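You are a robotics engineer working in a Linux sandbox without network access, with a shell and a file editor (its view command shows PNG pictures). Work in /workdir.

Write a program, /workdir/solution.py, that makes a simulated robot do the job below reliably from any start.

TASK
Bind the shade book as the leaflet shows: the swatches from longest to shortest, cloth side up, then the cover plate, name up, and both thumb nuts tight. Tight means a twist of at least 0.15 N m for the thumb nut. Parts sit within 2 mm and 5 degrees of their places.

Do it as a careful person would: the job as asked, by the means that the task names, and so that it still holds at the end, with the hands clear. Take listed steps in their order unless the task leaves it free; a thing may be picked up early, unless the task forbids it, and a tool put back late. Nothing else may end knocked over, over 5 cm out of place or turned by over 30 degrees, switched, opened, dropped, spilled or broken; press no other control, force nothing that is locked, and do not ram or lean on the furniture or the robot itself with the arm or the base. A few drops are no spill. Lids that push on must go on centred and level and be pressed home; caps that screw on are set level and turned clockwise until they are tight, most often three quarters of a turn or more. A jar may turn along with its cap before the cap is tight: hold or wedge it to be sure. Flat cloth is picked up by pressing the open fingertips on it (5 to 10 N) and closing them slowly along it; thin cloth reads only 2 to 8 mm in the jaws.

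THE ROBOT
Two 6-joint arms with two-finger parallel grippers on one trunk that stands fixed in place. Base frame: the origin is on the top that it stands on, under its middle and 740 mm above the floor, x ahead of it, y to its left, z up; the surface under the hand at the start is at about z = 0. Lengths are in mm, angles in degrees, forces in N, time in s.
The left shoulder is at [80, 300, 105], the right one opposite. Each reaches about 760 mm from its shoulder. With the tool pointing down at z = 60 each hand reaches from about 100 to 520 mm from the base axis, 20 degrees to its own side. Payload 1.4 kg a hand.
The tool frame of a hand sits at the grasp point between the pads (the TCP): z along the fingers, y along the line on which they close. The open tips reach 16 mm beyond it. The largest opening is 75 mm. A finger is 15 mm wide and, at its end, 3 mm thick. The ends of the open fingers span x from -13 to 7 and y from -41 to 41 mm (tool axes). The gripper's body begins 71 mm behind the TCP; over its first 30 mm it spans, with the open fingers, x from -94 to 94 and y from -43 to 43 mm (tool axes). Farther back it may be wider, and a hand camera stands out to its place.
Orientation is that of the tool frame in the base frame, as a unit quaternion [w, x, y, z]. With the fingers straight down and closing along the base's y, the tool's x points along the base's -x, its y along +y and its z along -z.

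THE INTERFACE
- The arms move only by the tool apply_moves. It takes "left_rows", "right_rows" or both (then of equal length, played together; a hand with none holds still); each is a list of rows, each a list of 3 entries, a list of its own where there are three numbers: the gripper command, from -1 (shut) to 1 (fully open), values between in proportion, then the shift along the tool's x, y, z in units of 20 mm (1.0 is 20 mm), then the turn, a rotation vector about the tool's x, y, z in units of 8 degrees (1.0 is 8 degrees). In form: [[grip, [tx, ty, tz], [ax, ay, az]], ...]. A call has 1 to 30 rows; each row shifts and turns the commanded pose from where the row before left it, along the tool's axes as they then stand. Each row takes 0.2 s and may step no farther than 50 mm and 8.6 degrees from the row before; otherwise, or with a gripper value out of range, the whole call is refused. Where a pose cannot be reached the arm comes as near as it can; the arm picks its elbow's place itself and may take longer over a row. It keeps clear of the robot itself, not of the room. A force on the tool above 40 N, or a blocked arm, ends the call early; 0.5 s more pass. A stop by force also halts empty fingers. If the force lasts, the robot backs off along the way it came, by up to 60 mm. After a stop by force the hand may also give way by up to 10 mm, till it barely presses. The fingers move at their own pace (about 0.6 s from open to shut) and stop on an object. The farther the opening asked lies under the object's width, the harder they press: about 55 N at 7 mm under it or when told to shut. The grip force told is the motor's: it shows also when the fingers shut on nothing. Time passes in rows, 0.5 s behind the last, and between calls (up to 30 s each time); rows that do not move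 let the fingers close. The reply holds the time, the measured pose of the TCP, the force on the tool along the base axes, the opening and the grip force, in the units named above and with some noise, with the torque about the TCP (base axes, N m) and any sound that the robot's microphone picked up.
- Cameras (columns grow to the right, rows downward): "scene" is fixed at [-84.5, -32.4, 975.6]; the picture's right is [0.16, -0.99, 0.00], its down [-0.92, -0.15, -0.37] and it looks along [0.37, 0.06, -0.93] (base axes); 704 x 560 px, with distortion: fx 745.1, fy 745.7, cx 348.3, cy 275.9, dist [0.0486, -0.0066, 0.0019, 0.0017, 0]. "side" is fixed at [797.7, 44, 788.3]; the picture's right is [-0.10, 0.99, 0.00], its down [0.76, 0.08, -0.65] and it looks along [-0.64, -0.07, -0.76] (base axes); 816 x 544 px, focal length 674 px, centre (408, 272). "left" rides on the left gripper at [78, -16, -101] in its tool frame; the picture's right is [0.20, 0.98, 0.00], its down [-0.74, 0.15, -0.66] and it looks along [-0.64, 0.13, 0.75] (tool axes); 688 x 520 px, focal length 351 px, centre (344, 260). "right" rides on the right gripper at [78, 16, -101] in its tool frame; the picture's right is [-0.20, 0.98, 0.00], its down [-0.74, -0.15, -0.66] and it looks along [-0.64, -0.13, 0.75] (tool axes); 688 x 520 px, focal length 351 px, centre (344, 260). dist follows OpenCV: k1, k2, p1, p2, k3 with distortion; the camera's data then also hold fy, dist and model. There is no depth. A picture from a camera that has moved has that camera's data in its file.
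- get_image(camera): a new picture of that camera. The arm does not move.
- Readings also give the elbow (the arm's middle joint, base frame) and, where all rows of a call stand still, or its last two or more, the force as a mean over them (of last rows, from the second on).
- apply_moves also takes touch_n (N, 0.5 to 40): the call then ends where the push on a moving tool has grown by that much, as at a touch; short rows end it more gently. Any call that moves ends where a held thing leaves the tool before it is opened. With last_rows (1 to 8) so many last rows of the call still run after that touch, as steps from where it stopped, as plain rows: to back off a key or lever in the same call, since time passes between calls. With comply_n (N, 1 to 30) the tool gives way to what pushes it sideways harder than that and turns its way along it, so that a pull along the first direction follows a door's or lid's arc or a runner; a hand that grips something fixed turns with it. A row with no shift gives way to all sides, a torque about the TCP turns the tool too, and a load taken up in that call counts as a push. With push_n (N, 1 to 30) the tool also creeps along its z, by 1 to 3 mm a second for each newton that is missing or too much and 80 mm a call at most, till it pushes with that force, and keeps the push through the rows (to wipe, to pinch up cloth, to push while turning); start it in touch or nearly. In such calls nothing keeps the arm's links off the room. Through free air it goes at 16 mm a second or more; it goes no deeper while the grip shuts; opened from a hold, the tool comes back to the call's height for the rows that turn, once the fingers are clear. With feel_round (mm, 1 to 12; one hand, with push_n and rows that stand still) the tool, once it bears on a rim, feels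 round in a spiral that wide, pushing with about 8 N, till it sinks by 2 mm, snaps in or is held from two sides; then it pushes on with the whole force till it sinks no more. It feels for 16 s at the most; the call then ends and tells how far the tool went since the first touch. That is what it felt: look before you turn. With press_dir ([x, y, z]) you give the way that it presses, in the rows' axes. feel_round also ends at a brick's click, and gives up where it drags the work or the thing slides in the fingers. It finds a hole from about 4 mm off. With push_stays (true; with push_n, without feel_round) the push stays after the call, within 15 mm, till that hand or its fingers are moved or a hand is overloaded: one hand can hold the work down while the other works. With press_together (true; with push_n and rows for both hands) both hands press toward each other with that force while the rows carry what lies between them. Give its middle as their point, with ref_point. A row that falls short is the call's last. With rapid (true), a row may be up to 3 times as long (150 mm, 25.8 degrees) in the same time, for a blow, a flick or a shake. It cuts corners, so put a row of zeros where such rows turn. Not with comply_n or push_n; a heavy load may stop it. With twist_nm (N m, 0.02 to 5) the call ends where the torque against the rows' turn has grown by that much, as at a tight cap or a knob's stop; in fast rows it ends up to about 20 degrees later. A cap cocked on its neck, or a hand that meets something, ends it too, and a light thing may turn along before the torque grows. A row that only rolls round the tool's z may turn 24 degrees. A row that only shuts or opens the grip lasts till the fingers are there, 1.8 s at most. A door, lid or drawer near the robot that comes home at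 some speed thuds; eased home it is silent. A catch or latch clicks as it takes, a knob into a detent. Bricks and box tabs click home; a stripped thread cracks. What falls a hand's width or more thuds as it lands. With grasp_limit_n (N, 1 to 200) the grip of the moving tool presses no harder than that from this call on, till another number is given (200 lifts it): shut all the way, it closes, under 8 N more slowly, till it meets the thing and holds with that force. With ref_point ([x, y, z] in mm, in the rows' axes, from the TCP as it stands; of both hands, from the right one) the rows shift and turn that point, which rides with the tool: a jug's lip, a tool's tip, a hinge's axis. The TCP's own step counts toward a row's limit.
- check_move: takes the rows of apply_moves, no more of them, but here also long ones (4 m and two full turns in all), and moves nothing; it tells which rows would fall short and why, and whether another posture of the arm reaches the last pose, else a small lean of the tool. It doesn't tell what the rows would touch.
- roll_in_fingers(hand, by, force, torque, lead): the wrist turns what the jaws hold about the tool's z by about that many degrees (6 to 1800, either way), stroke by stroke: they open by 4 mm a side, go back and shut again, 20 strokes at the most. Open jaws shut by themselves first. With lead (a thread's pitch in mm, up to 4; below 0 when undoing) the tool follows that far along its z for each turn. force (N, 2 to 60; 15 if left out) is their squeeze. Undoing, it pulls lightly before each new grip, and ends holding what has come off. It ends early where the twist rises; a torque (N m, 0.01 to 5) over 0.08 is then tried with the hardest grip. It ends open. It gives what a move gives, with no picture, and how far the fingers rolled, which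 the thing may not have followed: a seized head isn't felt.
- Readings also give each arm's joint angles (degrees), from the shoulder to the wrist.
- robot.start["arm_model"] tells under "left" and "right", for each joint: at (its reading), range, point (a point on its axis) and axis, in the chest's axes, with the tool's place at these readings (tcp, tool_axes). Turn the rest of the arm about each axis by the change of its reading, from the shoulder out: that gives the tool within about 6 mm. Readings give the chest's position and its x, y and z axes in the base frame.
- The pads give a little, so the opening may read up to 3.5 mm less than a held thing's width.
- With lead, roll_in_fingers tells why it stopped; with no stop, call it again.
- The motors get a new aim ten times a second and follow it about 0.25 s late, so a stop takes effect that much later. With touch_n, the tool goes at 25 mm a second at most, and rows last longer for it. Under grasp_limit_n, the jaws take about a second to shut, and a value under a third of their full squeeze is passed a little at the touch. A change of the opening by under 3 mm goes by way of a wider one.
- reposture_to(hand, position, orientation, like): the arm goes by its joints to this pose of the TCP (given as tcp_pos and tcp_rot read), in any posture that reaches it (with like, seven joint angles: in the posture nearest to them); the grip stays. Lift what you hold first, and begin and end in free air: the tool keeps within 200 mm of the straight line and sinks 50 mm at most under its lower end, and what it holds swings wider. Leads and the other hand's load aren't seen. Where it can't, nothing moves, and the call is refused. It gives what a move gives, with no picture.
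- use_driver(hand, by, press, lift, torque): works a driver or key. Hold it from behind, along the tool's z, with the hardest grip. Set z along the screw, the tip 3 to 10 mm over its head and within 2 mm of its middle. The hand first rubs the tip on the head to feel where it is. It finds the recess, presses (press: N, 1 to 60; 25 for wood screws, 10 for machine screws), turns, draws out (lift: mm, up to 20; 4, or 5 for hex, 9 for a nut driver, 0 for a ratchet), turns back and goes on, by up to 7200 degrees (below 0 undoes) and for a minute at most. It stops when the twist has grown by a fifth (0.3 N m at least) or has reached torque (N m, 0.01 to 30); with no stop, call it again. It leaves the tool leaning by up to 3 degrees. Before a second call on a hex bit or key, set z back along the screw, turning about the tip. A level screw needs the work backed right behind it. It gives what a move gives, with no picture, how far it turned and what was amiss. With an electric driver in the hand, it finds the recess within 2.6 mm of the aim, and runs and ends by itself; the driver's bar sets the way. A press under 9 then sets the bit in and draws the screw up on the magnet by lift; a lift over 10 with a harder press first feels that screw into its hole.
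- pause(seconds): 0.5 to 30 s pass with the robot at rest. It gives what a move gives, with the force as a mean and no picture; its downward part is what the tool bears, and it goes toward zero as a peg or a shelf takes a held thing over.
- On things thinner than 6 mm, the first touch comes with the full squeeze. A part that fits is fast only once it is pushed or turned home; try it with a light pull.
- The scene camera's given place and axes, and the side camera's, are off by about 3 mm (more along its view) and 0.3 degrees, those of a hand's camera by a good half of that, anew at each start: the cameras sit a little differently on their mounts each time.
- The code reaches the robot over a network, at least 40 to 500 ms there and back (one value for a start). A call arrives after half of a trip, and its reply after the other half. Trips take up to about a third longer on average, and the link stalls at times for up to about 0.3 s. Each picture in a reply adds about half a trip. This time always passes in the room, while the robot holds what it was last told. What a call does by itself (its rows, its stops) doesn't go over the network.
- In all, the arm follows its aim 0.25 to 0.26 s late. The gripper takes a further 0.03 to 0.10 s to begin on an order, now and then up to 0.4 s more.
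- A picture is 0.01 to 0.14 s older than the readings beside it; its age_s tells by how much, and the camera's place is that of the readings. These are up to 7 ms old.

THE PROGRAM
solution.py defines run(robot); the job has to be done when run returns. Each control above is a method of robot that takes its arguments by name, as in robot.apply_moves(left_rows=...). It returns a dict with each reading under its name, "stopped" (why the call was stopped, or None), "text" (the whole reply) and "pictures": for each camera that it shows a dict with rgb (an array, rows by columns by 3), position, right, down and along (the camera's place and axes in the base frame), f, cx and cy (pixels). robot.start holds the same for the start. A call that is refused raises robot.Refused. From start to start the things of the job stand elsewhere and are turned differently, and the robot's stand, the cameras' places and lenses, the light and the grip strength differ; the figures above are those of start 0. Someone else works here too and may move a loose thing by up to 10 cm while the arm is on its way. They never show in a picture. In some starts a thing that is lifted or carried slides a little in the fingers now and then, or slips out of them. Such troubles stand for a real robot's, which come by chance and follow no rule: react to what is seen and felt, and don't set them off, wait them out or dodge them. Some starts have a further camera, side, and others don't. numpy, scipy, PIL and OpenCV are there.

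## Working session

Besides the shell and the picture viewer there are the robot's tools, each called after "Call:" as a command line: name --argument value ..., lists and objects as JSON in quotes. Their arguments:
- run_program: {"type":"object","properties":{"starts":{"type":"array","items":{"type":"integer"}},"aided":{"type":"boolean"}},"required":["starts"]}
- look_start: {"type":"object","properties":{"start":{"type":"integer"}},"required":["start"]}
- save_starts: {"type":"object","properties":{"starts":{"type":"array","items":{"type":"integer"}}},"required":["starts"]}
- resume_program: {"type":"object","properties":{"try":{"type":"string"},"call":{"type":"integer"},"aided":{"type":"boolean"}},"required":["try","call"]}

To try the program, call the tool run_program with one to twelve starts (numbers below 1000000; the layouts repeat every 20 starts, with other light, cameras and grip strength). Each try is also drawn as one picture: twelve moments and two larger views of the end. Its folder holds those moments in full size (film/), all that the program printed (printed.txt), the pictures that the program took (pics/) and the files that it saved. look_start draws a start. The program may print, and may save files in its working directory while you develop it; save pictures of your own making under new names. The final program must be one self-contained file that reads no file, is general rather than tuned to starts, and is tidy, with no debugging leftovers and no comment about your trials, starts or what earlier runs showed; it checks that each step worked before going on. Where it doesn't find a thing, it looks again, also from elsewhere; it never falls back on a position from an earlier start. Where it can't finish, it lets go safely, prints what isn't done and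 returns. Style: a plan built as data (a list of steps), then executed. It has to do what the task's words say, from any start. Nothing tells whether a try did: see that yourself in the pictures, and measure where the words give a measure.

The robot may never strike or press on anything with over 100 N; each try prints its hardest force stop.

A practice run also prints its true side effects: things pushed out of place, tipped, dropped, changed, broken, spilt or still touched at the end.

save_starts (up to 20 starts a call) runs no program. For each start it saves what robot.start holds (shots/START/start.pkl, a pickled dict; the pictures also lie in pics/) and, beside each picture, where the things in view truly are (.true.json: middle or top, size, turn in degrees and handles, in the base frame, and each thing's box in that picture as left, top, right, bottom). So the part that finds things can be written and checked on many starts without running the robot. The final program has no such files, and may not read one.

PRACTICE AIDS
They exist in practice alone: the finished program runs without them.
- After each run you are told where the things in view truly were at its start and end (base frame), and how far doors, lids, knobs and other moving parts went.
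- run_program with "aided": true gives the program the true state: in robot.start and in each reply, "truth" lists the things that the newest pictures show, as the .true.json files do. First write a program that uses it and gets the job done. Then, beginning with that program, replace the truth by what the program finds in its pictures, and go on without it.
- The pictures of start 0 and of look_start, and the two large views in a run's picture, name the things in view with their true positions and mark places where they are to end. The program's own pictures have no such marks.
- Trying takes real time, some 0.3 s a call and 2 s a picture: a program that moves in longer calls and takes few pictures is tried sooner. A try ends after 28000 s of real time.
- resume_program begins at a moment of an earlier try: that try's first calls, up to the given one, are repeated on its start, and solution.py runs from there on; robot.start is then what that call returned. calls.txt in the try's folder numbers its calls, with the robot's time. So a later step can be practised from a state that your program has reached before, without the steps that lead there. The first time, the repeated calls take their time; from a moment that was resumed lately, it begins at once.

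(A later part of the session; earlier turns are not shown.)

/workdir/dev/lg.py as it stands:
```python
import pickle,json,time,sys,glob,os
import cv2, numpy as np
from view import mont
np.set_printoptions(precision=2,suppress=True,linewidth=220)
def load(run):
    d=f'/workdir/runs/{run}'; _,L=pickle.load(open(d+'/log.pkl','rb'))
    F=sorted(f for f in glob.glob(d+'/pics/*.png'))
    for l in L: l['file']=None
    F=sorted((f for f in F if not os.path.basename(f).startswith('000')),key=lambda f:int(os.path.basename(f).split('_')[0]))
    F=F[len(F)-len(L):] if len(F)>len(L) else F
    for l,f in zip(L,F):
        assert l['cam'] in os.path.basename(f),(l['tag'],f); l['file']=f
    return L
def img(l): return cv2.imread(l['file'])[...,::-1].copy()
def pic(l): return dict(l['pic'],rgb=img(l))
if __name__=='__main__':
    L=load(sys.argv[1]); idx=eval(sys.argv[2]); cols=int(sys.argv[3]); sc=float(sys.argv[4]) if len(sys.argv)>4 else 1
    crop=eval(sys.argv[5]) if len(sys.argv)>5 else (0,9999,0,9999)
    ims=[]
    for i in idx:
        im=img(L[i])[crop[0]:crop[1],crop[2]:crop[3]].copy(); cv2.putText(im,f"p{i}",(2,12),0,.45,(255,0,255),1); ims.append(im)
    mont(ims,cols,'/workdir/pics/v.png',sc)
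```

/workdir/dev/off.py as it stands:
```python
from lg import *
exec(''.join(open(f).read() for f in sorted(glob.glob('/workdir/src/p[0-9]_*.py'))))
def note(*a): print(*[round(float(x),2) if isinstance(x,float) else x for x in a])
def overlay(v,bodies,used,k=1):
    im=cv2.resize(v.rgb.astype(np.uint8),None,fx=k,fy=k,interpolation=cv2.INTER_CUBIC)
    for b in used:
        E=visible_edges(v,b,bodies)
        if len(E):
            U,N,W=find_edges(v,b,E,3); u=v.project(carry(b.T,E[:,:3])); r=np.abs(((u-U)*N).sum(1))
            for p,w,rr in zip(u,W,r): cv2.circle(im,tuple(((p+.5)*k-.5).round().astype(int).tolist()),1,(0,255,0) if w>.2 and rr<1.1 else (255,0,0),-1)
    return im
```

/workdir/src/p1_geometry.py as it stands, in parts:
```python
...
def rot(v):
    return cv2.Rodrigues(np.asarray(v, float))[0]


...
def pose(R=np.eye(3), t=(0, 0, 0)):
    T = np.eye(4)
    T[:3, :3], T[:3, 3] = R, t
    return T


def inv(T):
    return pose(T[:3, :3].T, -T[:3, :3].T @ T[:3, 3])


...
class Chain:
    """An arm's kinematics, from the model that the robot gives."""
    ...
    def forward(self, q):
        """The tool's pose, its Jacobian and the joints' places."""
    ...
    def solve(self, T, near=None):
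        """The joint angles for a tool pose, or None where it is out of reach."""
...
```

```bash
cd /workdir/runs; cut -c1-230 010_start22/out.txt
```

```text
[3|p0|6s] survey 0.78 [345.13  73.9   11.  ] 0.11 [0.99, 0.96, 1.0, 0.95, 0.98, 1.0, 0.99, 0.99]
[5|p1|14s]   look r  [ 414.7 -124.    82.8] d [ 4.  -7.5 -2.5] [ 1.1  0.5 -2.5] sd [0.12 0.09 0.08] boa62/62 blu112/117 yel111/112 cov56/57
[7|p2|19s]   look r  [ 410.5 -118.1   54.6] d [ 0.  -0.3 -0.3] [-0.  -0.1 -0. ] sd [0.13 0.05 0.06] boa31/32 blu128/130 yel108/110 cov49/49
[11|p3|28s]   look r  [408.6  71.3  85. ] d [-2.1 -0.6  1.9] [ 0.  -0.4  0.1] sd [0.15 0.21 0.1 ] boa69/73 gre84/85 bla14/15 yel96/98 held 0.98 [-5.6 -0.1  8.5] 32.2 gap 54.8
[11|p3|28s] hover [ 5.46  3.45 -0.21] 17.48 [-1.1   0.16  0.59]
[13|p4|32s]   look r  [412.7  76.3  78. ] d [-1.5  0.8 -0.1] [-0.  -0.   0.2] sd [0.14 0.13 0.07] boa58/60 gre82/83 bla18/18 yel117/125 held 0.98 [-5.7 -0.1  8.6] 32.2 gap 54.8
[13|p4|32s] hover [ 1.02 -2.07 -0.11] 10.56 [ 1.04 -1.04  0.35]
[18|p5|37s]   look r  [414.2  74.2  78.7] d [-0.3 -0.1 -0. ] [ 0. -0.  0.] sd [0.13 0.13 0.07] boa60/62 gre74/74 bla14/14 yel114/125 held 0.97 [-5.7 -0.1  8.6] 32.2 gap 54.8
[18|p5|37s] hover [-0.62  0.17  0.02] 11.3 [ 0.47 -1.59  0.04]
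[21|p5|42s] in [-0.25 -0.72 -6.85] [-1.1  -0.27  0.07]
[22|p5|44s] down [-0.04  0.72  5.57] [0.08 0.02 0.12]
[25|p6|46s]   look r  [415.8  77.4 104.3] d [-0.7  0.9  1. ] [ 0.1 -0.2  0.1] sd [0.14 0.09 0.09] boa76/78 pos49/50 blu43/76 gre53/53 bla36/37 yel116/122
[25|p6|46s] placed 0.97 [0.17 0.47 0.06] [ 0.16 -0.05  0.14]
[25|p6|46s] book [0.25 0.05 0.  ] 0.0
[25|p6|46s] CHECKPOINT 25 blue
[28|p7|58s]   look l  [411.  349.   84.3] d [ 3.2 -5.5  0.1] [ 1.5  0.5 -1.4] sd [0.16 0.12 0.14] boa56/56 red119/125 gre18/18 bla94/97
[30|p8|62s]   look l  [412.1 353.4  59.1] d [-0.  -0.5  0.1] [ 0.  0. -0.] sd [0.12 0.08 0.11] boa53/53 red121/129 bla78/87
[34|p9|73s]   look l  [415.2  75.7  82. ] d [2.3 1.  1.6] [ 0.2 -0.3  0. ] sd [0.13 0.13 0.07] boa30/30 gre116/117 bla85/95 yel112/121 held 0.91 [-6.4 -0.3  7. ] 14.3 gap 55.1
[34|p9|73s] hover [-1.15 -2.36  0.02] 16.0 [-1.43 -0.08  0.05]
[41|p10|80s]   look l  [413.8  72.5  82.3] d [-0.5 -1.   0.2] [ 0.  -0.  -0.1] sd [0.12 0.11 0.07] boa30/30 gre116/117 bla82/91 yel113/122 held 0.91 [-6.3 -0.2  6.9] 14.4 gap 55.1
[41|p10|80s] hover [0.42 1.02 0.03] 16.38 [-2.39  0.47  0.02]
[43|p10|85s] in [ -1.43   0.23 -10.14] [-0.19  3.64  0.17]
[44|p10|86s] down [-1.59 -0.6   7.98] [-0.07  0.38 -0.05]
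[47|p11|89s]   look l  [414.2  74.2  96.4] d [ 0.7  0.5 -1.1] [0.  0.  0.1] sd [0.11 0.08 0.08] boa54/54 pos48/50 red70/93 gre117/118 bla91/104 yel111/117
[47|p11|89s] placed 0.93 [-0.83 -0.28  0.4 ] [-0.02 -0.08 -0.33]
[47|p11|89s] book [-0.03 -0.04  0.  ] -0.23
[47|p11|89s] CHECKPOINT 47 red
[49|p12|94s]   look l  [411.1 173.   58.9] d [-0.3 -0.8  0.1] [ 0.1 -0.  -0.1] sd [0.08 0.06 0.06] boa54/75 pos45/50 red53/65 gre127/129 bla71/82
[53|p13|103s]   look l  [414.1  74.3  83.6] d [0.2 0.2 0.1] [ 0.1 -0.1  0.1] sd [0.17 0.21 0.13] boa57/58 bla85/94 yel119/123 held 0.95 [-5.8 -0.6  8.5] 14.5 gap 54.8
[53|p13|103s] hover [ 0.19 -0.91  0.35] 16.09 [-3.34 -0.02 -0.9 ]
[57|p14|107s]   look l  [414.9  73.4  83.7] d [-0.  -0.   0.1] [ 0. -0. -0.] sd [0.16 0.18 0.12] boa58/59 bla87/95 yel117/121 held 0.95 [-5.8 -0.7  8.5] 14.5 gap 54.8
[57|p14|107s] hover [-0.63 -0.06  0.02] 16.23 [-3.75 -0.24 -0.19]
[59|p15|111s]   look l  [413.8  73.2  82.1] d [-0.2 -0.1  0.1] [ 0. -0.  0.] sd [0.17 0.2  0.13] boa59/61 bla92/99 yel115/121 held 0.94 [-6.  -0.7  8.7] 14.4 gap 54.8
[59|p15|111s] hover [ 0.01 -0.29  0.01] 14.62 [-1.03 -1.93 -0.14]
[60|p15|113s] in [-0.96  1.35 -8.21] [ 0.76  0.81 -0.1 ]
[61|p15|115s] down [-0.74  0.48  6.16] [ 0.29  0.22 -0.05]
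[64|p16|118s]   look l  [414.5  74.3  96.8] d [ 0.1  0.2 -0.5] [ 0.  -0.1  0.1] sd [0.12 0.08 0.1 ] boa81/83 pos48/50 gre80/93 bla98/110 yel109/117
[64|p16|118s] placed 0.98 [-0.25  0.27  0.5 ] [-0.02  0.11  0.31]
[64|p16|118s] book [0.09 0.11 0.  ] -0.11
[64|p16|118s] CHECKPOINT 64 green
[66|p17|124s]   look l  [443.9 263.2  58. ] d [-0.5 -0.5  0.5] [-0.  -0.1 -0.1] sd [0.18 0.07 0.16] boa79/97 bla123/131
[70|p18|133s]   look l  [414.   76.   83.8] d [0.4 0.4 0.3] [ 0.  -0.1  0.1] sd [0.26 0.25 0.24] boa71/97 yel116/121 held 0.92 [-6.1 -0.5  9.1] 14.3 gap 55.2
[70|p18|133s] hover [ 0.11 -2.62  0.21] 15.75 [-1.67 -0.15 -0.48]
[73|p19|136s]   look l  [414.3  73.2  84. ] d [ 0.   0.2 -0.1] [ 0.1 -0.1  0.1] sd [0.22 0.23 0.21] boa85/99 yel114/121 held 0.92 [-6.1 -0.5  9.1] 14.2 gap 55.2
[73|p19|136s] hover [-0.26  0.24  0.01] 15.93 [-2.55 -0.24 -0.06]
[77|p19|142s] in [-1.27 -0.19 -8.91] [-0.66  3.02 -0.05]
[78|p19|144s] down [-0.52 -0.46  3.81] [0.38 0.01 0.04]
[81|p20|146s]   look l  [413.   72.2  97.2] d [ 0.4  0.2 -0.5] [-0.   0.2 -0.1] sd [0.15 0.1  0.15] boa100/121 pos49/50 bla86/95 yel106/118
[81|p20|146s] placed 0.91 [-0.35 -0.06  0.27] [0.03 0.04 0.27]
[81|p20|146s] book [-0.18  0.04  0.  ] 0.09
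[81|p20|146s] CHECKPOINT 81 black
[85|p21|160s]   look r  [446.2 -30.1  51.2] d [ 0.6 -1.  -0.1] [-0.  0. -0.] sd [0.14 0.05 0.07] boa60/66 pos22/25 bla27/28 yel129/131 cov9/9
[87|p21|164s] TROUBLE yellow the fingers missed the yellow plate
[93|p23|189s]   look r  [447.7 -28.4  65.5] d [-0.1 -0.3  0.9] [ 0.2  0.  -0.1] sd [0.14 0.07 0.08] boa50/68 pos19/25 bla10/30 yel118/126
[97|p24|198s]   look r  [416.8  72.2  90.5] d [ 0.1 -0.6 -0.2] [-0.1 -0.1 -0.1] sd [0.23 0.34 0.22] boa126/145 held 0.96 [-3.   0.1 14.2] 34.9 gap 54.7
[97|p24|198s] hover [-0.46  2.41 -0.17] 17.33 [ 0.8  -0.23  0.58]
[104|p25|206s]   look r  [416.1  74.7  92.1] d [-0.4 -0.1  0.2] [-0. -0. -0.] sd [0.27 0.35 0.25] boa129/149 held 0.97 [-3.   0.1 14.2] 34.8 gap 54.7
[104|p25|206s] hover [ 0.39 -0.3  -0.02] 18.94 [1.84 0.04 0.27]
[106|p25|210s] in [ 0.41 -1.09 -1.04] [-0.14  1.34 -0.06]
[107|p25|214s] in [-0.35  0.26 -8.86] [-0.8   1.93  0.1 ]
[108|p25|215s] down [-0.86  0.24  1.2 ] [-0.15  0.73  0.08]
[111|p26|218s]   look r  [420.1  76.6 101.7] d [0.6 0.5 0.1] [ 0.1 -0.3  0.1] sd [0.21 0.12 0.22] boa126/147 pos36/50 yel79/83
[111|p26|218s] placed 0.97 [-0.38  0.03  0.38] [ 0.1  -0.03  0.07]
[111|p26|218s] book [-0.06  0.11  0.  ] 0.0
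[111|p26|218s] CHECKPOINT 111 yellow
[115|p27|233s]   look l  [273.6 -25.9  56.1] d [-0.2 -0.1 -0.9] [0. 0. 0.] sd [0.12 0.07 0.13] boa79/112 blu9/15 red20/23 gre23/23 bla6/18 pin128/129 cov19/20 yel15/24
[119|p28|242s]   look l  [411.5  72.1  86.3] d [-0.5 -0.9 -0.1] [ 0.1 -0.2 -0.1] sd [0.57 0.58 0.59] boa113/141 held 0.92 [-6.4 -1.1  9.9] 14.7 gap 54.7
[119|p28|242s] hover [2.23 1.44 0.59] 17.3 [-5.58 -0.06 -1.22]
[121|p29|246s]   look l  [413.3  72.   86. ] d [-0.5 -0.2  0.3] [-0.  -0.1  0. ] sd [0.52 0.52 0.5 ] boa118/142 held 0.93 [-6.5 -1.1 10. ] 14.6 gap 54.7
[121|p29|246s] hover [-0.03  0.66  0.07] 17.23 [-1.61 -2.31 -0.04]
[128|p29|256s] in [ -0.49   0.58 -11.86] [0.78 1.02 0.21]
[129|p29|257s] down [ 0.51 -0.46  5.65] [0.21 0.18 0.23]
[132|p30|260s]   look l  [417.7  70.9  97.8] d [-0.5 -0.4 -0.1] [-0.1 -0.2 -0. ] sd [0.18 0.12 0.27] boa131/162 pos43/50 pin81/83
[132|p30|260s] placed 0.98 [-0.   -0.03  0.16] [ 0.03 -0.04  0.08]
[132|p30|260s] book [-0.02 -0.08  0.  ] 0.0
[132|p30|260s] CHECKPOINT 132 pink
[134|p31|266s]   look l  [256.2 262.2  56.1] d [-0.3  0.1 -0.4] [ 0.   0.4 -0.1] sd [0.09 0.07 0.11] boa134/189 pos14/17 pin14/14 tea128/137
[138|p32|276s]   look l  [414.3  74.7  81.2] d [-0.3  0.3  0.2] [-0.  -0.2 -0.1] sd [0.39 0.13 0.28] boa118/135 pin10/10 held 0.79 [-5.9 -0.4  5.5] 13.6 gap 54.8
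[138|p32|276s] hover [-0.03 -1.45 -0.17] 16.75 [-4.04 -0.1   0.45]
[140|p33|280s]   look l  [414.3  71.5  78.4] d [-0.3 -0.1  0.1] [-0.  -0.1 -0.1] sd [0.42 0.15 0.29] boa111/136 pin9/9 held 0.76 [-5.8 -0.4  5.4] 13.6 gap 54.8
[140|p33|280s] hover [-0.29  1.62  0.16] 14.2 [-1.5  -1.85 -0.25]
[146|p34|286s]   look l  [414.2  72.6  78.7] d [-0.2 -0.5 -0.2] [-0.  -0.1 -0. ] sd [0.39 0.14 0.27] boa109/136 pin10/10 held 0.78 [-5.8 -0.4  5.4] 13.7 gap 54.8
[146|p34|286s] hover [-0.21  0.46 -0.03] 14.53 [-1.22 -1.97  0.17]
[150|p34|292s] in [-0.57  0.54 -2.83] [0.57 0.24 0.14]
[151|p34|296s] in [-0.87  0.21 -6.07] [0.91 0.61 0.19]
[152|p34|298s] down [-0.55  0.89  9.72] [-0.04 -0.35  0.28]
[155|p35|300s]   look l  [414.8  74.9  92.9] d [-0.4  0.1  0. ] [-0.   0.1 -0.1] sd [0.13 0.09 0.2 ] boa132/156 pos43/50 tea99/102
[155|p35|300s] placed 0.97 [ 0.06 -0.1  -0.09] [ 0.05 -0.15 -0.05]
[155|p35|300s] book [-0.14 -0.27  0.  ] -0.01
[155|p35|300s] CHECKPOINT 155 teal
[158|p36|312s]   look r  [ 422.2 -205.    58.1] d [-0.5  0.5  0.1] [ 0.2  0.1 -0. ] sd [0.3  0.09 0.12] boa93/98 cov74/77
[162|p37|323s]   look r  [414.5  72.9  82.2] d [ 0.4 -0.6  0.2] [-0.1 -0.  -0. ] sd [0.16 0.07 0.14] boa128/140 pos25/25 tea54/62 held 0.97 [-6.  -0.1  5.1] 33.8 gap 54.7
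[162|p37|323s] hover [-0.95  1.46  0.03] 17.12 [-1.12 -0.2   0.04]
[166|p38|327s]   look r  [414.1  73.8  82.3] d [ 0.1 -0.2 -0.2] [ 0.   0.  -0.1] sd [0.15 0.07 0.14] boa129/141 pos25/25 tea57/64 held 0.97 [-5.8 -0.1  5. ] 33.8 gap 54.7
[166|p38|327s] hover [-0.45  0.54  0.08] 17.29 [-0.78 -0.1  -0.06]
[168|p38|331s] in [-0.84  0.06 -5.66] [-2.69  1.53  0.07]
[169|p38|332s] down [ 0.5  -1.08  7.06] [-0.28 -0.26 -0.15]
[172|p39|334s]   look r  [414.4  76.1  99.8] d [-0.7  1.   0.5] [-0.  -0.1  0.1] sd [0.25 0.09 0.17] boa150/166 pos42/46 cov49/51
[172|p39|334s] placed 0.99 [-0.01 -0.23 -0.33] [-0.   -0.02  0.14]
[172|p39|334s] book [-0.36 -0.29  0.  ] -0.07
[172|p39|334s] CHECKPOINT 172 cover
[172|p39|334s] turner far [(10, 'right', 25), (80, 'right', 30), (180, 'left', 15), (180, 'left', 20), (180, 'left', 25), (180, 'left', 30)]
[174|p40|341s] nut spot [ 260.34 -282.62    9.  ] 511.27
[174|p40|341s] nut spot [ 407.18 -300.36    9.  ] 534.27
[175|p40|341s] grasp 14.5 right [ 257.2  -286.37   18.3 ] 25.0 49.96 44 True 0.0
[178|p41|350s]   look r  [ 255.4 -285.1   44. ] d [ 1.   0.  -0.3] [ 0.3  0.2 -0.3] sd [0.17 0.48 0.44] boa181/301 blu20/33 red17/27 gre19/21
[178|p41|350s] nut [ 260.02 -282.32    9.07] 0.17 -114.06
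[181|p42|353s]   look r UNSURE [ 257.6 -286.9   16.9] d [0.2 0.2 0.5] [ 0.  -0.1 -0. ] sd [0.22 0.64 0.4 ] boa93/228 blu17/41 red15/35 gre20/30 bla10/24 yel11/19 held 0.98 [-0.6 -0.1  9.3] 24.3 gap 23.1
[181|p42|353s] CHECKPOINT 181 nut held
Traceback (most recent call last):
  File "solution.py", line 1388, in run
    try: _run(_Spy(robot))
         ~~~~^^^^^^^^^^^^^
  File "solution.py", line 1331, in run
    meet = job.offer_nut(arm, 'far')
  File "solution.py", line 1278, in offer_nut
    arm.travel(raised(meet, 16) @ inv(arm.hold), TRAVEL_HEIGHT + 8)
    ~~~~~~~~~~^^^^^^^^^^^^^^^^^^^^^^^^^^^^^^^^^^^^^^^^^^^^^^^^^^^^^
  File "solution.py", line 783, in travel
    self.settle(T, self.way_to(T, height))
                   ~~~~~~~~~~~^^^^^^^^^^^
  File "solution.py", line 764, in way_to
    a, b = way[-1], self.joints_for(raised(T, max(0.0, height - T[2, 3])))
                    ~~~~~~~~~~~~~~~^^^^^^^^^^^^^^^^^^^^^^^^^^^^^^^^^^^^^^^
  File "solution.py", line 689, in joints_for
    raise Trouble(f'the {self.side} hand cannot reach {np.round(T[:3, 3])}')
<run_path>.Trouble: the right hand cannot reach [442.  71. 106.]
[181|p42|353s] real 474.13 cpu 31.33
```

```bash
cd /workdir/runs; tail -n 32 010_start21/out.txt | cut -c1-230; echo; tail -n 30 010_start24/out.txt | cut -c1-230
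```

```text
[33|p9|71s]   look l  [352.2 -11.7  82.3] d [-1.  -0.8 -0.4] [ 0.  -0.1 -0.1] sd [0.12 0.11 0.07] boa33/34 gre117/118 bla82/93 yel116/125 held 0.88 [-6.8 -0.2  9. ] 14.4 gap 54.7
[33|p9|71s] hover [2.09 0.56 0.03] 14.49 [-1.29 -1.35  0.14]
[40|p10|79s]   look l  [355.1 -10.6  82.7] d [ 0.7  0.5 -0. ] [-0.  -0.   0.1] sd [0.12 0.11 0.07] boa33/34 gre113/117 bla80/92 yel116/122 held 0.88 [-6.5 -0.   8.7] 14.5 gap 54.7
[40|p10|79s] hover [-0.69 -0.58 -0.08] 15.24 [-0.73 -2.26  0.43]
[47|p10|90s] in [ -0.66  -0.07 -10.49] [1.62 0.37 0.23]
[48|p10|91s] down [-0.22 -0.08  5.63] [ 0.2  -0.17  0.4 ]
[51|p11|94s]   look l  [353.2 -13.9  97.8] d [-0.5 -0.8  0.2] [-0.  -0.1 -0.1] sd [0.11 0.08 0.08] boa62/64 pos48/50 red80/97 gre116/119 bla84/103 yel111/118
[51|p11|94s] placed 0.94 [-0.74 -0.11  0.38] [0.1  0.01 0.31]
[51|p11|94s] book [-0.44 -0.57  0.  ] 0.08
[51|p11|94s] CHECKPOINT 51 red
[53|p12|100s]   look l  [349.2  89.8  58.5] d [-0.9 -0.2 -0. ] [-0.  -0.  -0.1] sd [0.09 0.07 0.07] boa50/74 pos47/50 red60/65 gre124/131 bla71/85
[57|p13|109s]   look l  [353.1 -11.8  84.9] d [-0.4 -0.4 -0.2] [ 0.  -0.1  0. ] sd [0.18 0.23 0.15] boa57/62 bla83/96 yel117/123 held 0.93 [-6.8 -0.6  7.3] 13.8 gap 55.2
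[57|p13|109s] hover [0.73 0.4  0.48] 18.68 [-2.68 -0.72 -0.81]
[61|p14|113s]   look l  [353.9 -11.5  85. ] d [-0.1 -0.  -0.1] [ 0. -0.  0.] sd [0.17 0.2  0.13] boa59/62 bla90/101 yel116/122 held 0.96 [-6.8 -0.6  7.4] 13.8 gap 55.2
[61|p14|113s] hover [-0.15 -0.05 -0.11] 18.73 [-2.56 -1.1   0.48]
[62|p14|116s] in [ -0.36   0.47 -12.11] [0.48 1.68 0.39]
[63|p14|117s] down [-0.51 -0.07  7.15] [-0.24  0.19  0.2 ]
[66|p15|120s]   look l  [352.8  -9.1  97. ] d [ 0.4 -0.8 -0.2] [ 0.1 -0.3  0.3] sd [0.13 0.09 0.12] boa79/82 pos43/50 gre90/97 bla99/113 yel110/120
[66|p15|120s] placed 0.98 [-0.04  0.27  0.12] [0.33 0.02 0.48]
[66|p15|120s] book [-0.23 -0.15  0.  ] 0.12
[66|p15|120s] CHECKPOINT 66 green
[68|p16|127s]   look l  [386.  180.1  59.1] d [-0.1  1.   0.5] [-0.1 -0.1 -0. ] sd [0.21 0.07 0.16] boa73/98 bla125/131
[72|p17|136s]   look l  [352.3  -6.3  77.5] d [0.5 0.6 0.1] [ 0.  -0.1  0.1] sd [0.27 0.2  0.23] boa68/95 yel121/124 held 0.89 [-7.5 -0.3  6.6] 13.8 gap 54.8
[72|p17|136s] hover [ 1.08 -4.61  0.03] 11.8 [-0.33  0.3   0.22]
[75|p18|139s]   look l  [353.5 -10.3  77.9] d [ 0.   0.2 -0.3] [ 0.1 -0.1  0. ] sd [0.24 0.2  0.21] boa68/95 yel120/124 held 0.88 [-7.1 -0.1  6.3] 14.0 gap 54.8
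[75|p18|139s] hover [ 0.25 -0.38 -0.09] 12.53 [-1.35  0.31  0.49]
[82|p18|150s] in [ 2.12 -2.46  0.94] [0.34 2.03 0.33]
[83|p18|154s] in [ 2.11 -2.87  0.91] [0.45 2.03 0.34]
[84|p18|158s] in [ 2.51 -2.83  0.91] [0.55 2.03 0.47]
[85|p18|162s] in [ 2.5  -2.66  0.94] [0.54 2.03 0.48]
[85|p18|162s] TROUBLE black the black plate did not go on the posts
[85|p18|162s] real 231.7 cpu 10.8

    A, B = self.chain.forward(q)[0], self.chain.forward(self.joints_for(T, q))[0]
                                                        ~~~~~~~~~~~~~~~^^^^^^
  File "solution.py", line 689, in joints_for
    raise Trouble(f'the {self.side} hand cannot reach {np.round(T[:3, 3])}')
<run_path>.Trouble: the left hand cannot reach [416. -27. 103.]

During handling of the above exception, another exception occurred:

Traceback (most recent call last):
  File "solution.py", line 1388, in run
    try: _run(_Spy(robot))
         ~~~~^^^^^^^^^^^^^
  File "solution.py", line 1324, in run
    recover(job)
    ~~~~~~~^^^^^
  File "solution.py", line 1309, in recover
    arm.park()
    ~~~~~~~~^^
  File "solution.py", line 787, in park
    self.play(self.way_to(pose(hand_axes(self.sign * bearing, 10), (*spot, 140)), 105))
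              ~~~~~~~~~~~^^^^^^^^^^^^^^^^^^^^^^^^^^^^^^^^^^^^^^^^^^^^^^^^^^^^^^^^^^^^^
  File "solution.py", line 763, in way_to
    way = self.straight(raised(here, max(0.0, height - here[2, 3])), 20)
  File "solution.py", line 735, in straight
    A, B = self.chain.forward(q)[0], self.chain.forward(self.joints_for(T, q))[0]
                                                        ~~~~~~~~~~~~~~~^^^^^^
  File "solution.py", line 689, in joints_for
    raise Trouble(f'the {self.side} hand cannot reach {np.round(T[:3, 3])}')
<run_path>.Trouble: the left hand cannot reach [416. -27. 105.]
[74|p16|134s] real 186.71 cpu 11.35
```

```bash
cd /workdir/dev; cat > mv.py <<'EOF'
from off import *
def moves(run):
    M,L=pickle.load(open(f'/workdir/runs/{run}/log.pkl','rb'))
    return M
def chain(run,side):
    S=pickle.load(open(sorted(glob.glob(f'/workdir/runs/{run}/state_*.pkl'))[0],'rb'))['start']
    return Chain(S['arm_model'][side],np.array(S['chest position']))
if __name__=='__main__':
    run=sys.argv[1]; a,b=eval(sys.argv[2]); prev={}
    for n,name,k,r in moves(run):
        side='left' if 'left_rows' in k else 'right'
        q=np.array(r[side+'_joint angles'])[Chain.JOINTS]
        if a<=n<=b:
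            print(n,side[0],len(k.get(side+'_rows',[])),round(r['t'],1),np.array(r[side+'_tcp_pos']),'q',q,'dq',q-prev.get(side,q),'F',np.array(r[side+'_ft_force']),'M',np.array(r[side+'_ft_torque']),r[side+'_finger_gap'],r['stopped'] or '')
        prev[side]=q
EOF
python3 mv.py 010_start21 "(68,85)"; grep -n -B12 -m1 Traceback ../runs/010_start24/out.txt | cut -c1-200;  grep -A16 -m1 Traceback ../runs/010_start24/out.txt | grep -v '\^\^' | cut -c1-150; python3 -c "
from mv import *
c=chain('010_start21','left');print(np.degrees(c.limits))"
```

```text
69 l 6 128.9 [392.2 173.2  28.7] q [ 19.7  21.2 100.6  48.3  92.1  18.1] dq [-0.1  1.8  4.2 -5.9  0.  -0.1] F [0.1 0.  2.2] M [0.02 0.07 0.04] 75.0 
70 l 1 130.5 [391.9 173.1  27.7] q [ 19.7  21.2 100.8  48.1  92.2  18.1] dq [ 0.   0.   0.2 -0.2  0.1  0. ] F [-0.1 -1.   2.9] M [0.07 0.24 0.03] 54.8 
71 l 25 136.2 [358.6  -8.   77.7] q [44.7 38.  63.6 72.1 97.  42.9] dq [ 25.   16.8 -37.2  24.    4.8  24.8] F [-1.6  1.1 -1.2] M [ 0.02  0.02 -0.02] 54.8 
73 l 3 137.8 [359.4 -12.2  77.7] q [44.6 38.  63.6 71.4 96.3 43.2] dq [-0.1  0.   0.  -0.7 -0.7  0.3] F [-0.7  0.8 -1.3] M [ 0.02 -0.03  0.03] 54.8 
74 l 3 139.1 [359.6 -12.2  77.8] q [44.6 38.  63.6 71.3 96.3 43.2] dq [ 0.   0.   0.  -0.1  0.   0. ] F [ 0.   0.7 -1.9] M [0.02 0.   0.  ] 54.8 
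76 l 3 140.6 [361.2 -12.4  77.9] q [44.5 38.  63.6 71.1 96.3 43.2] dq [-0.1  0.   0.  -0.2  0.   0. ] F [-0.6  0.1 -0.7] M [0.02 0.01 0.04] 54.8 
77 l 3 141.9 [359.1 -11.6  78.2] q [44.5 38.1 63.4 71.6 95.9 43. ] dq [ 0.   0.1 -0.2  0.5 -0.4 -0.2] F [-3.1  3.3 -1.9] M [0.02 0.01 0.  ] 54.8 
78 l 3 143.1 [360.8 -13.2  80.6] q [44.5 38.1 62.9 71.6 96.  43. ] dq [ 0.   0.  -0.5  0.   0.1  0. ] F [-2.4  3.5 -1.7] M [ 0.02 -0.03  0.  ] 54.8 
79 l 3 144.3 [359.8 -12.4  82. ] q [44.6 38.1 62.5 72.3 96.  43. ] dq [ 0.1  0.  -0.4  0.7  0.   0. ] F [-3.3  4.7 -3.3] M [ 0.   -0.05  0.  ] 54.8 
80 l 3 145.6 [360.3 -13.2  82.9] q [44.6 38.1 62.3 72.3 96.2 43.3] dq [ 0.   0.  -0.2  0.   0.2  0.3] F [-3.1  2.7 -2.4] M [-0.03 -0.01  0.04] 54.8 
81 l 3 146.9 [360.5 -13.1  86.2] q [44.6 38.1 61.4 73.  96.3 43.1] dq [ 0.   0.  -0.9  0.7  0.1 -0.2] F [-4.5  4.6 -2.1] M [ 0.02 -0.06  0.01] 54.8 
82 l 11 149.7 [361.8 -14.1  67.3] q [44.6 41.6 60.1 73.6 96.4 43.1] dq [ 0.   3.5 -1.3  0.6  0.1  0. ] F [-5.7  5.2  2.9] M [-0.01 -0.17  0.01] 54.8 
83 l 17 153.8 [361.8 -14.5  67.3] q [44.7 41.8 59.8 73.8 96.4 43.2] dq [ 0.1  0.2 -0.3  0.2  0.   0.1] F [-2.5  3.2  4.2] M [-0.04 -0.12  0.01] 54.8 
84 l 17 157.9 [362.2 -14.5  67.3] q [44.6 41.9 59.6 73.9 96.4 43.2] dq [-0.1  0.1 -0.2  0.1  0.   0. ] F [-3.3  3.2  3.3] M [ 0.   -0.12 -0.01] 54.8 
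85 l 17 161.9 [362.2 -14.3  67.3] q [44.7 41.9 59.6 73.8 96.5 43.2] dq [ 0.1  0.   0.  -0.1  0.1  0. ] F [-3.6  2.7  4.2] M [ 0.03 -0.12 -0.01] 54.8 
30-[51|p13|104s] hover [-0.71 -0.5   0.36] 14.73 [-0.93 -0.33 -0.92]
31-[58|p14|112s]   look l  [412.4 -26.3  85.4] d [-1.1 -1.4 -0.3] [ 0.   0.  -0.2] sd [0.17 0.19 0.13] boa60/62 bla76/85 yel111/117 held 0.96 [-5.  -0.4 11.4] 20.4 gap 54.9
32-[58|p14|112s] hover [0.94 1.14 0.02] 14.95 [-1.65  0.22 -0.18]
33-[65|p15|120s]   look l  [412.9 -25.5  85.8] d [-0.3 -0.1  0.3] [ 0. -0. -0.] sd [0.16 0.19 0.13] boa61/63 bla80/89 yel113/117 held 0.96 [-5.  -0.4 11.4] 20.4 gap 54.9
34-[65|p15|120s] hover [ 0.43  0.24 -0.08] 15.37 [-1.4   0.    0.04]
35-[69|p15|127s] in [ -0.26   0.73 -11.7 ] [1.19 2.17 0.06]
36-[70|p15|128s] down [-0.18  0.04  3.08] [ 0.38  0.67 -0.08]
37-[73|p16|132s]   look l  [416.1 -27.1 102.7] d [-0.6 -1.4  0.1] [ 0.1 -0.3  0.2] sd [0.15 0.1  0.12] boa83/86 pos40/50 gre22/89 bla96/104 yel101/113
38-[73|p16|132s] placed 0.99 [0.75 1.05 0.21] [0.2  0.15 0.45]
39-[73|p16|132s] book [0.46 0.08 0.  ] -0.06
40-[73|p16|132s] CHECKPOINT 73 green
41-[73|p16|132s] TROUBLE black the left hand cannot reach [416. -27. 103.]
42:Traceback (most recent call last):
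Traceback (most recent call last):
  File "solution.py", line 1318, in run
    job.bind(name)
  File "solution.py", line 1103, in bind
    self.thread_plate(self.pick_plate(plate), plate)
  File "solution.py", line 1053, in pick_plate
    arm.travel(raised(plate.T @ hold, height), TRAVEL_HEIGHT)
  File "solution.py", line 783, in travel
    self.settle(T, self.way_to(T, height))
  File "solution.py", line 763, in way_to
    way = self.straight(raised(here, max(0.0, height - here[2, 3])), 20)
  File "solution.py", line 735, in straight
    A, B = self.chain.forward(q)[0], self.chain.forward(self.joints_for(T, q))[0]
[[-145.  170.]
 [ -85.  115.]
 [  30.  172.]
 [ -85.   85.]
 [   5.  175.]
 [-115.  115.]]
```

```bash
cd /workdir/dev; cat > v1.py <<'EOF'
from mv import *
run=sys.argv[1]; a,b=eval(sys.argv[2]); side=sys.argv[3]
S=pickle.load(open(sorted(glob.glob(f'/workdir/runs/{run}/state_*.pkl'))[0],'rb'))['start']
c=chain(run,side)
def rd(r):
    w,x,y,z=r[side+'_tcp_rot']; return pose(Rotation.from_quat([x,y,z,w]).as_matrix(),r[side+'_tcp_pos'])
C=rd(S)
for n,name,k,r in moves(run):
    if side+'_rows' not in k: continue
    for g,t,w in k[side+'_rows']:
        C=C@pose(rot(np.radians(np.array(w)*8)),np.array(t)*20)
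    q=np.radians(r[side+'_joint angles'])[Chain.JOINTS]
    T,J,_=c.forward(q)
    qc=c.solve(T@inv(rd(r))@C,q)
    tau=J[:3].T@np.array(r[side+'_ft_force'])/1000+J[3:].T@np.array(r[side+'_ft_torque'])
    if a<=n<=b and qc is not None: print(n,len(k[side+'_rows']),'lag',np.degrees(qc-q),'tau',tau,'fk err',(T-rd(r))[:3,3], 'maxturn',np.round(max(np.linalg.norm(w)*8 for g,t,w in k[side+'_rows']),1))
EOF
python3 v1.py 010_start21 "(25,85)" left
```

```text
26 15 lag [-0.2  -0.32 -0.35  0.02 -0.16 -0.03] tau [ 0.16  0.58  1.06  0.48 -0.07  0.02] fk err [-0.21  0.16 -0.13] maxturn 7.4
28 6 lag [-0.32  0.81  1.05 -1.21 -0.54 -0.41] tau [ 0.09 -0.59 -0.91 -0.3  -0.05  0.05] fk err [ 0.29 -0.22  0.18] maxturn 1.4
29 1 lag [-0.33  0.88  0.88 -0.88 -0.55 -0.3 ] tau [ 0.12 -1.17 -1.14 -0.03 -0.01 -0.01] fk err [ 0.06 -0.18  0.07] maxturn 0.0
30 29 lag [-0.04 -0.21 -0.33  0.03 -0.02  0.19] tau [-0.46  0.18  0.11 -0.02  0.21 -0.07] fk err [0.67 0.13 0.57] maxturn 7.2
32 14 lag [-0.16 -0.25 -0.17 -0.22 -0.1   0.06] tau [ 0.04 -0.32 -0.51 -0.34 -0.    0.05] fk err [ 0.18  0.11 -0.24] maxturn 7.2
34 3 lag [-0.19 -0.14 -0.29 -0.32  0.11  0.05] tau [-0.01  0.15 -0.07 -0.16 -0.    0.02] fk err [-0.02 -0.19 -0.49] maxturn 2.1
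35 3 lag [-0.07 -0.33  0.02 -0.37  0.23  0.08] tau [-0.16  0.27  0.4   0.28  0.05 -0.06] fk err [ 0.08 -0.38 -0.03] maxturn 2.2
36 3 lag [-0.16 -0.27 -0.18 -0.2  -0.03  0.13] tau [-0.25  0.83  0.93  0.44  0.13 -0.08] fk err [ 0.07 -0.29 -0.06] maxturn 1.6
37 3 lag [-0.1  -0.21 -0.25 -0.11  0.    0.21] tau [-0.31  0.8   1.13  0.7   0.15 -0.15] fk err [ 0.09 -0.16 -0.17] maxturn 1.8
38 3 lag [-0.1  -0.22 -0.23 -0.13  0.04  0.2 ] tau [-0.42  0.33  0.31  0.11  0.18 -0.09] fk err [0.32 0.12 0.54] maxturn 1.7
39 3 lag [-0.11 -0.31 -0.17 -0.11 -0.01  0.22] tau [-0.34  0.62  0.58  0.22  0.13 -0.04] fk err [ 0.02 -0.28  0.24] maxturn 1.9
41 3 lag [-0.06 -0.42 -0.02 -0.31  0.14 -0.01] tau [-0.12  0.68  0.74  0.38  0.05 -0.04] fk err [-0.16 -0.28 -0.34] maxturn 2.2
42 3 lag [-0.08 -0.22 -0.2  -0.16  0.08  0.1 ] tau [ 0.17  0.04  0.04  0.04 -0.1   0.02] fk err [0.29 0.   0.36] maxturn 2.1
43 3 lag [-0.12 -0.39 -0.09 -0.18 -0.05  0.2 ] tau [-0.12  0.44  0.47  0.2   0.08 -0.07] fk err [-0.01  0.14 -0.27] maxturn 1.6
44 3 lag [-0.13 -0.27 -0.1  -0.09 -0.05  0.19] tau [-0.07  0.67  1.01  0.63  0.05 -0.08] fk err [0.59 0.06 0.07] maxturn 1.5
45 3 lag [-0.13 -0.26 -0.17 -0.4  -0.05  0.06] tau [-0.09  0.22  0.34  0.22  0.04 -0.02] fk err [0.03 0.34 0.11] maxturn 1.7
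46 3 lag [-0.1  -0.3  -0.2   0.12  0.1   0.12] tau [ 0.42  0.48  0.65  0.39 -0.13 -0.03] fk err [ 0.06  0.15 -0.02] maxturn 2.5
47 9 lag [-0.15  1.27 -0.07 -0.25 -0.03  0.11] tau [-0.27  0.27  0.81  0.72  0.11 -0.09] fk err [ 0.02 -0.35  0.3 ] maxturn 1.7
48 5 lag [-0.54 -1.66  1.29 -1.81 -1.23 -0.47] tau [-0.04 -1.15 -2.01 -1.34  0.02  0.21] fk err [ 0.1  -0.13  0.28] maxturn 3.6
49 1 lag [-0.52 -1.62  1.29 -1.45 -0.67 -0.58] tau [ 0.33 -0.21 -1.34 -1.24 -0.12  0.22] fk err [-0.29  0.05 -0.39] maxturn 0.0
50 5 lag [-0.24  0.03 -0.75  0.76 -0.01  0.36] tau [ 0.27  1.29  1.85  1.24 -0.06 -0.17] fk err [0.16 0.24 0.23] maxturn 1.9
52 21 lag [-0.14 -0.14 -0.26 -0.37  0.03 -0.14] tau [-0.08  0.26  0.43  0.21  0.02 -0.01] fk err [-0.16 -0.52  0.22] maxturn 7.3
54 6 lag [-0.34  0.57  1.36 -1.37  0.28 -0.87] tau [ 0.18 -0.96 -0.98 -0.26 -0.14  0.08] fk err [-0.24 -0.26  0.18] maxturn 1.5
55 1 lag [-0.39  0.57  1.21 -1.2   0.28 -0.8 ] tau [-0.47 -1.35 -1.35 -0.26  0.11  0.04] fk err [-0.15 -0.02  0.03] maxturn 0.0
56 23 lag [-0.3   0.18 -0.38  0.03  0.07 -0.1 ] tau [ 0.23  0.66  0.88  0.51 -0.02 -0.08] fk err [-0.18  0.04  0.22] maxturn 7.2
58 3 lag [-0.24  0.21 -0.6   0.17  0.12 -0.01] tau [-0.04  0.04 -0.19 -0.23 -0.01 -0.  ] fk err [-0.03 -0.07 -0.19] maxturn 3.1
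59 3 lag [-0.27  0.05 -0.24 -0.14 -0.05 -0.28] tau [-0.09  0.61  0.69  0.37  0.03 -0.1 ] fk err [ 0.17 -0.32  0.23] maxturn 2.4
60 3 lag [-0.22 -0.05 -0.15 -0.32  0.12 -0.15] tau [-0.13  0.42  0.42  0.16  0.11 -0.09] fk err [-0.04 -0.35  0.14] maxturn 2.7
62 10 lag [-0.33  1.33 -0.1  -0.11 -0.07 -0.15] tau [-0.04  0.43  1.05  0.86  0.08 -0.14] fk err [ 0.39 -0.04 -0.11] maxturn 1.8
63 4 lag [ 0.11 -1.12  1.18 -1.8   1.31  0.14] tau [ 0.15 -1.39 -2.26 -1.54 -0.15  0.15] fk err [-0.37 -0.34  0.27] maxturn 3.7
64 1 lag [ 0.21 -1.23  1.44 -2.42  1.15  0.2 ] tau [-0.4   0.04  0.08  0.08  0.16 -0.1 ] fk err [ 0.26 -0.69  0.06] maxturn 0.0
65 5 lag [-0.28  1.6  -1.69  1.3   0.06  0.16] tau [ 0.27  0.86  2.01  1.77 -0.06 -0.27] fk err [-0.1  -0.51  0.37] maxturn 3.4
67 23 lag [-0.38  0.13 -0.16 -0.35 -0.03 -0.39] tau [-0.38  0.02 -0.06 -0.05  0.18 -0.05] fk err [ 0.31 -0.42 -0.06] maxturn 7.3
69 6 lag [-0.35  0.95  1.06 -1.28  0.11 -0.77] tau [-0.05 -0.67 -0.49  0.05 -0.01  0.04] fk err [ 0.01 -0.34  0.06] maxturn 1.4
70 1 lag [-0.43  0.9   0.9  -1.1  -0.01 -0.84] tau [ 0.31 -0.74 -0.52  0.19 -0.19  0.07] fk err [0.15 0.13 0.21] maxturn 0.0
71 25 lag [-0.21  0.02 -1.17  0.21  0.01 -0.08] tau [ 0.19  0.57  0.77  0.49 -0.05 -0.07] fk err [-0.15 -0.78  0.12] maxturn 7.2
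73 3 lag [-0.23  0.11 -1.34  0.25 -0.05 -0.26] tau [-0.05  0.56  0.57  0.25  0.07 -0.01] fk err [0.25 0.15 0.2 ] maxturn 3.8
74 3 lag [-0.34  0.17 -1.41  0.44 -0.04 -0.13] tau [-0.21  0.81  0.61  0.13  0.12 -0.03] fk err [ 0.36 -0.15  0.1 ] maxturn 1.6
76 3 lag [-0.24  0.12 -1.3   0.51 -0.12 -0.29] tau [ 0.12  0.32  0.31  0.14 -0.04  0.03] fk err [-0.09 -0.02 -0.01] maxturn 2.1
77 3 lag [-0.25 -0.02 -1.03 -0.1   0.19 -0.03] tau [-0.02  0.93  1.56  1.12  0.05 -0.15] fk err [ 0.21 -0.54 -0.05] maxturn 3.0
78 3 lag [-0.3   0.18 -0.84  0.11 -0.02 -0.08] tau [-0.3   0.8   1.39  1.01  0.19 -0.16] fk err [ 0.17 -0.16 -0.29] maxturn 2.0
79 3 lag [-0.33  0.12 -0.92 -0.06  0.08 -0.01] tau [-0.37  1.46  2.09  1.34  0.24 -0.21] fk err [-0.35 -0.53  0.08] maxturn 2.2
80 3 lag [-0.3   0.07 -1.02  0.24 -0.04 -0.31] tau [ 0.12  1.06  1.52  0.97 -0.03 -0.07] fk err [ 0.13 -0.11  0.01] maxturn 2.7
81 3 lag [-0.35  0.17 -0.64 -0.1   0.02 -0.11] tau [ 0.02  0.96  1.95  1.55  0.09 -0.19] fk err [ 0.56 -0.26  0.64] maxturn 2.8
82 11 lag [-0.31  2.46 -0.09 -0.11  0.02 -0.1 ] tau [ 0.21 -1.04  0.99  1.79  0.02 -0.21] fk err [ 0.15  0.27 -0.18] maxturn 1.5
83 17 lag [-0.37  2.27  0.23 -0.33 -0.07 -0.17] tau [-0.19 -1.71 -0.17  0.92  0.09 -0.13] fk err [-0.22 -0.1  -0.33] maxturn 1.4
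84 17 lag [-0.35  2.1   0.52 -0.53 -0.15 -0.27] tau [ 0.08 -1.28  0.2   1.08  0.03 -0.15] fk err [ 0.16  0.2  -0.2 ] maxturn 1.8
85 17 lag [-0.34  2.15  0.43 -0.49 -0.15 -0.25] tau [ 0.33 -1.64 -0.03  1.08 -0.05 -0.13] fk err [ 0.12 -0.62 -0.24] maxturn 2.1
```

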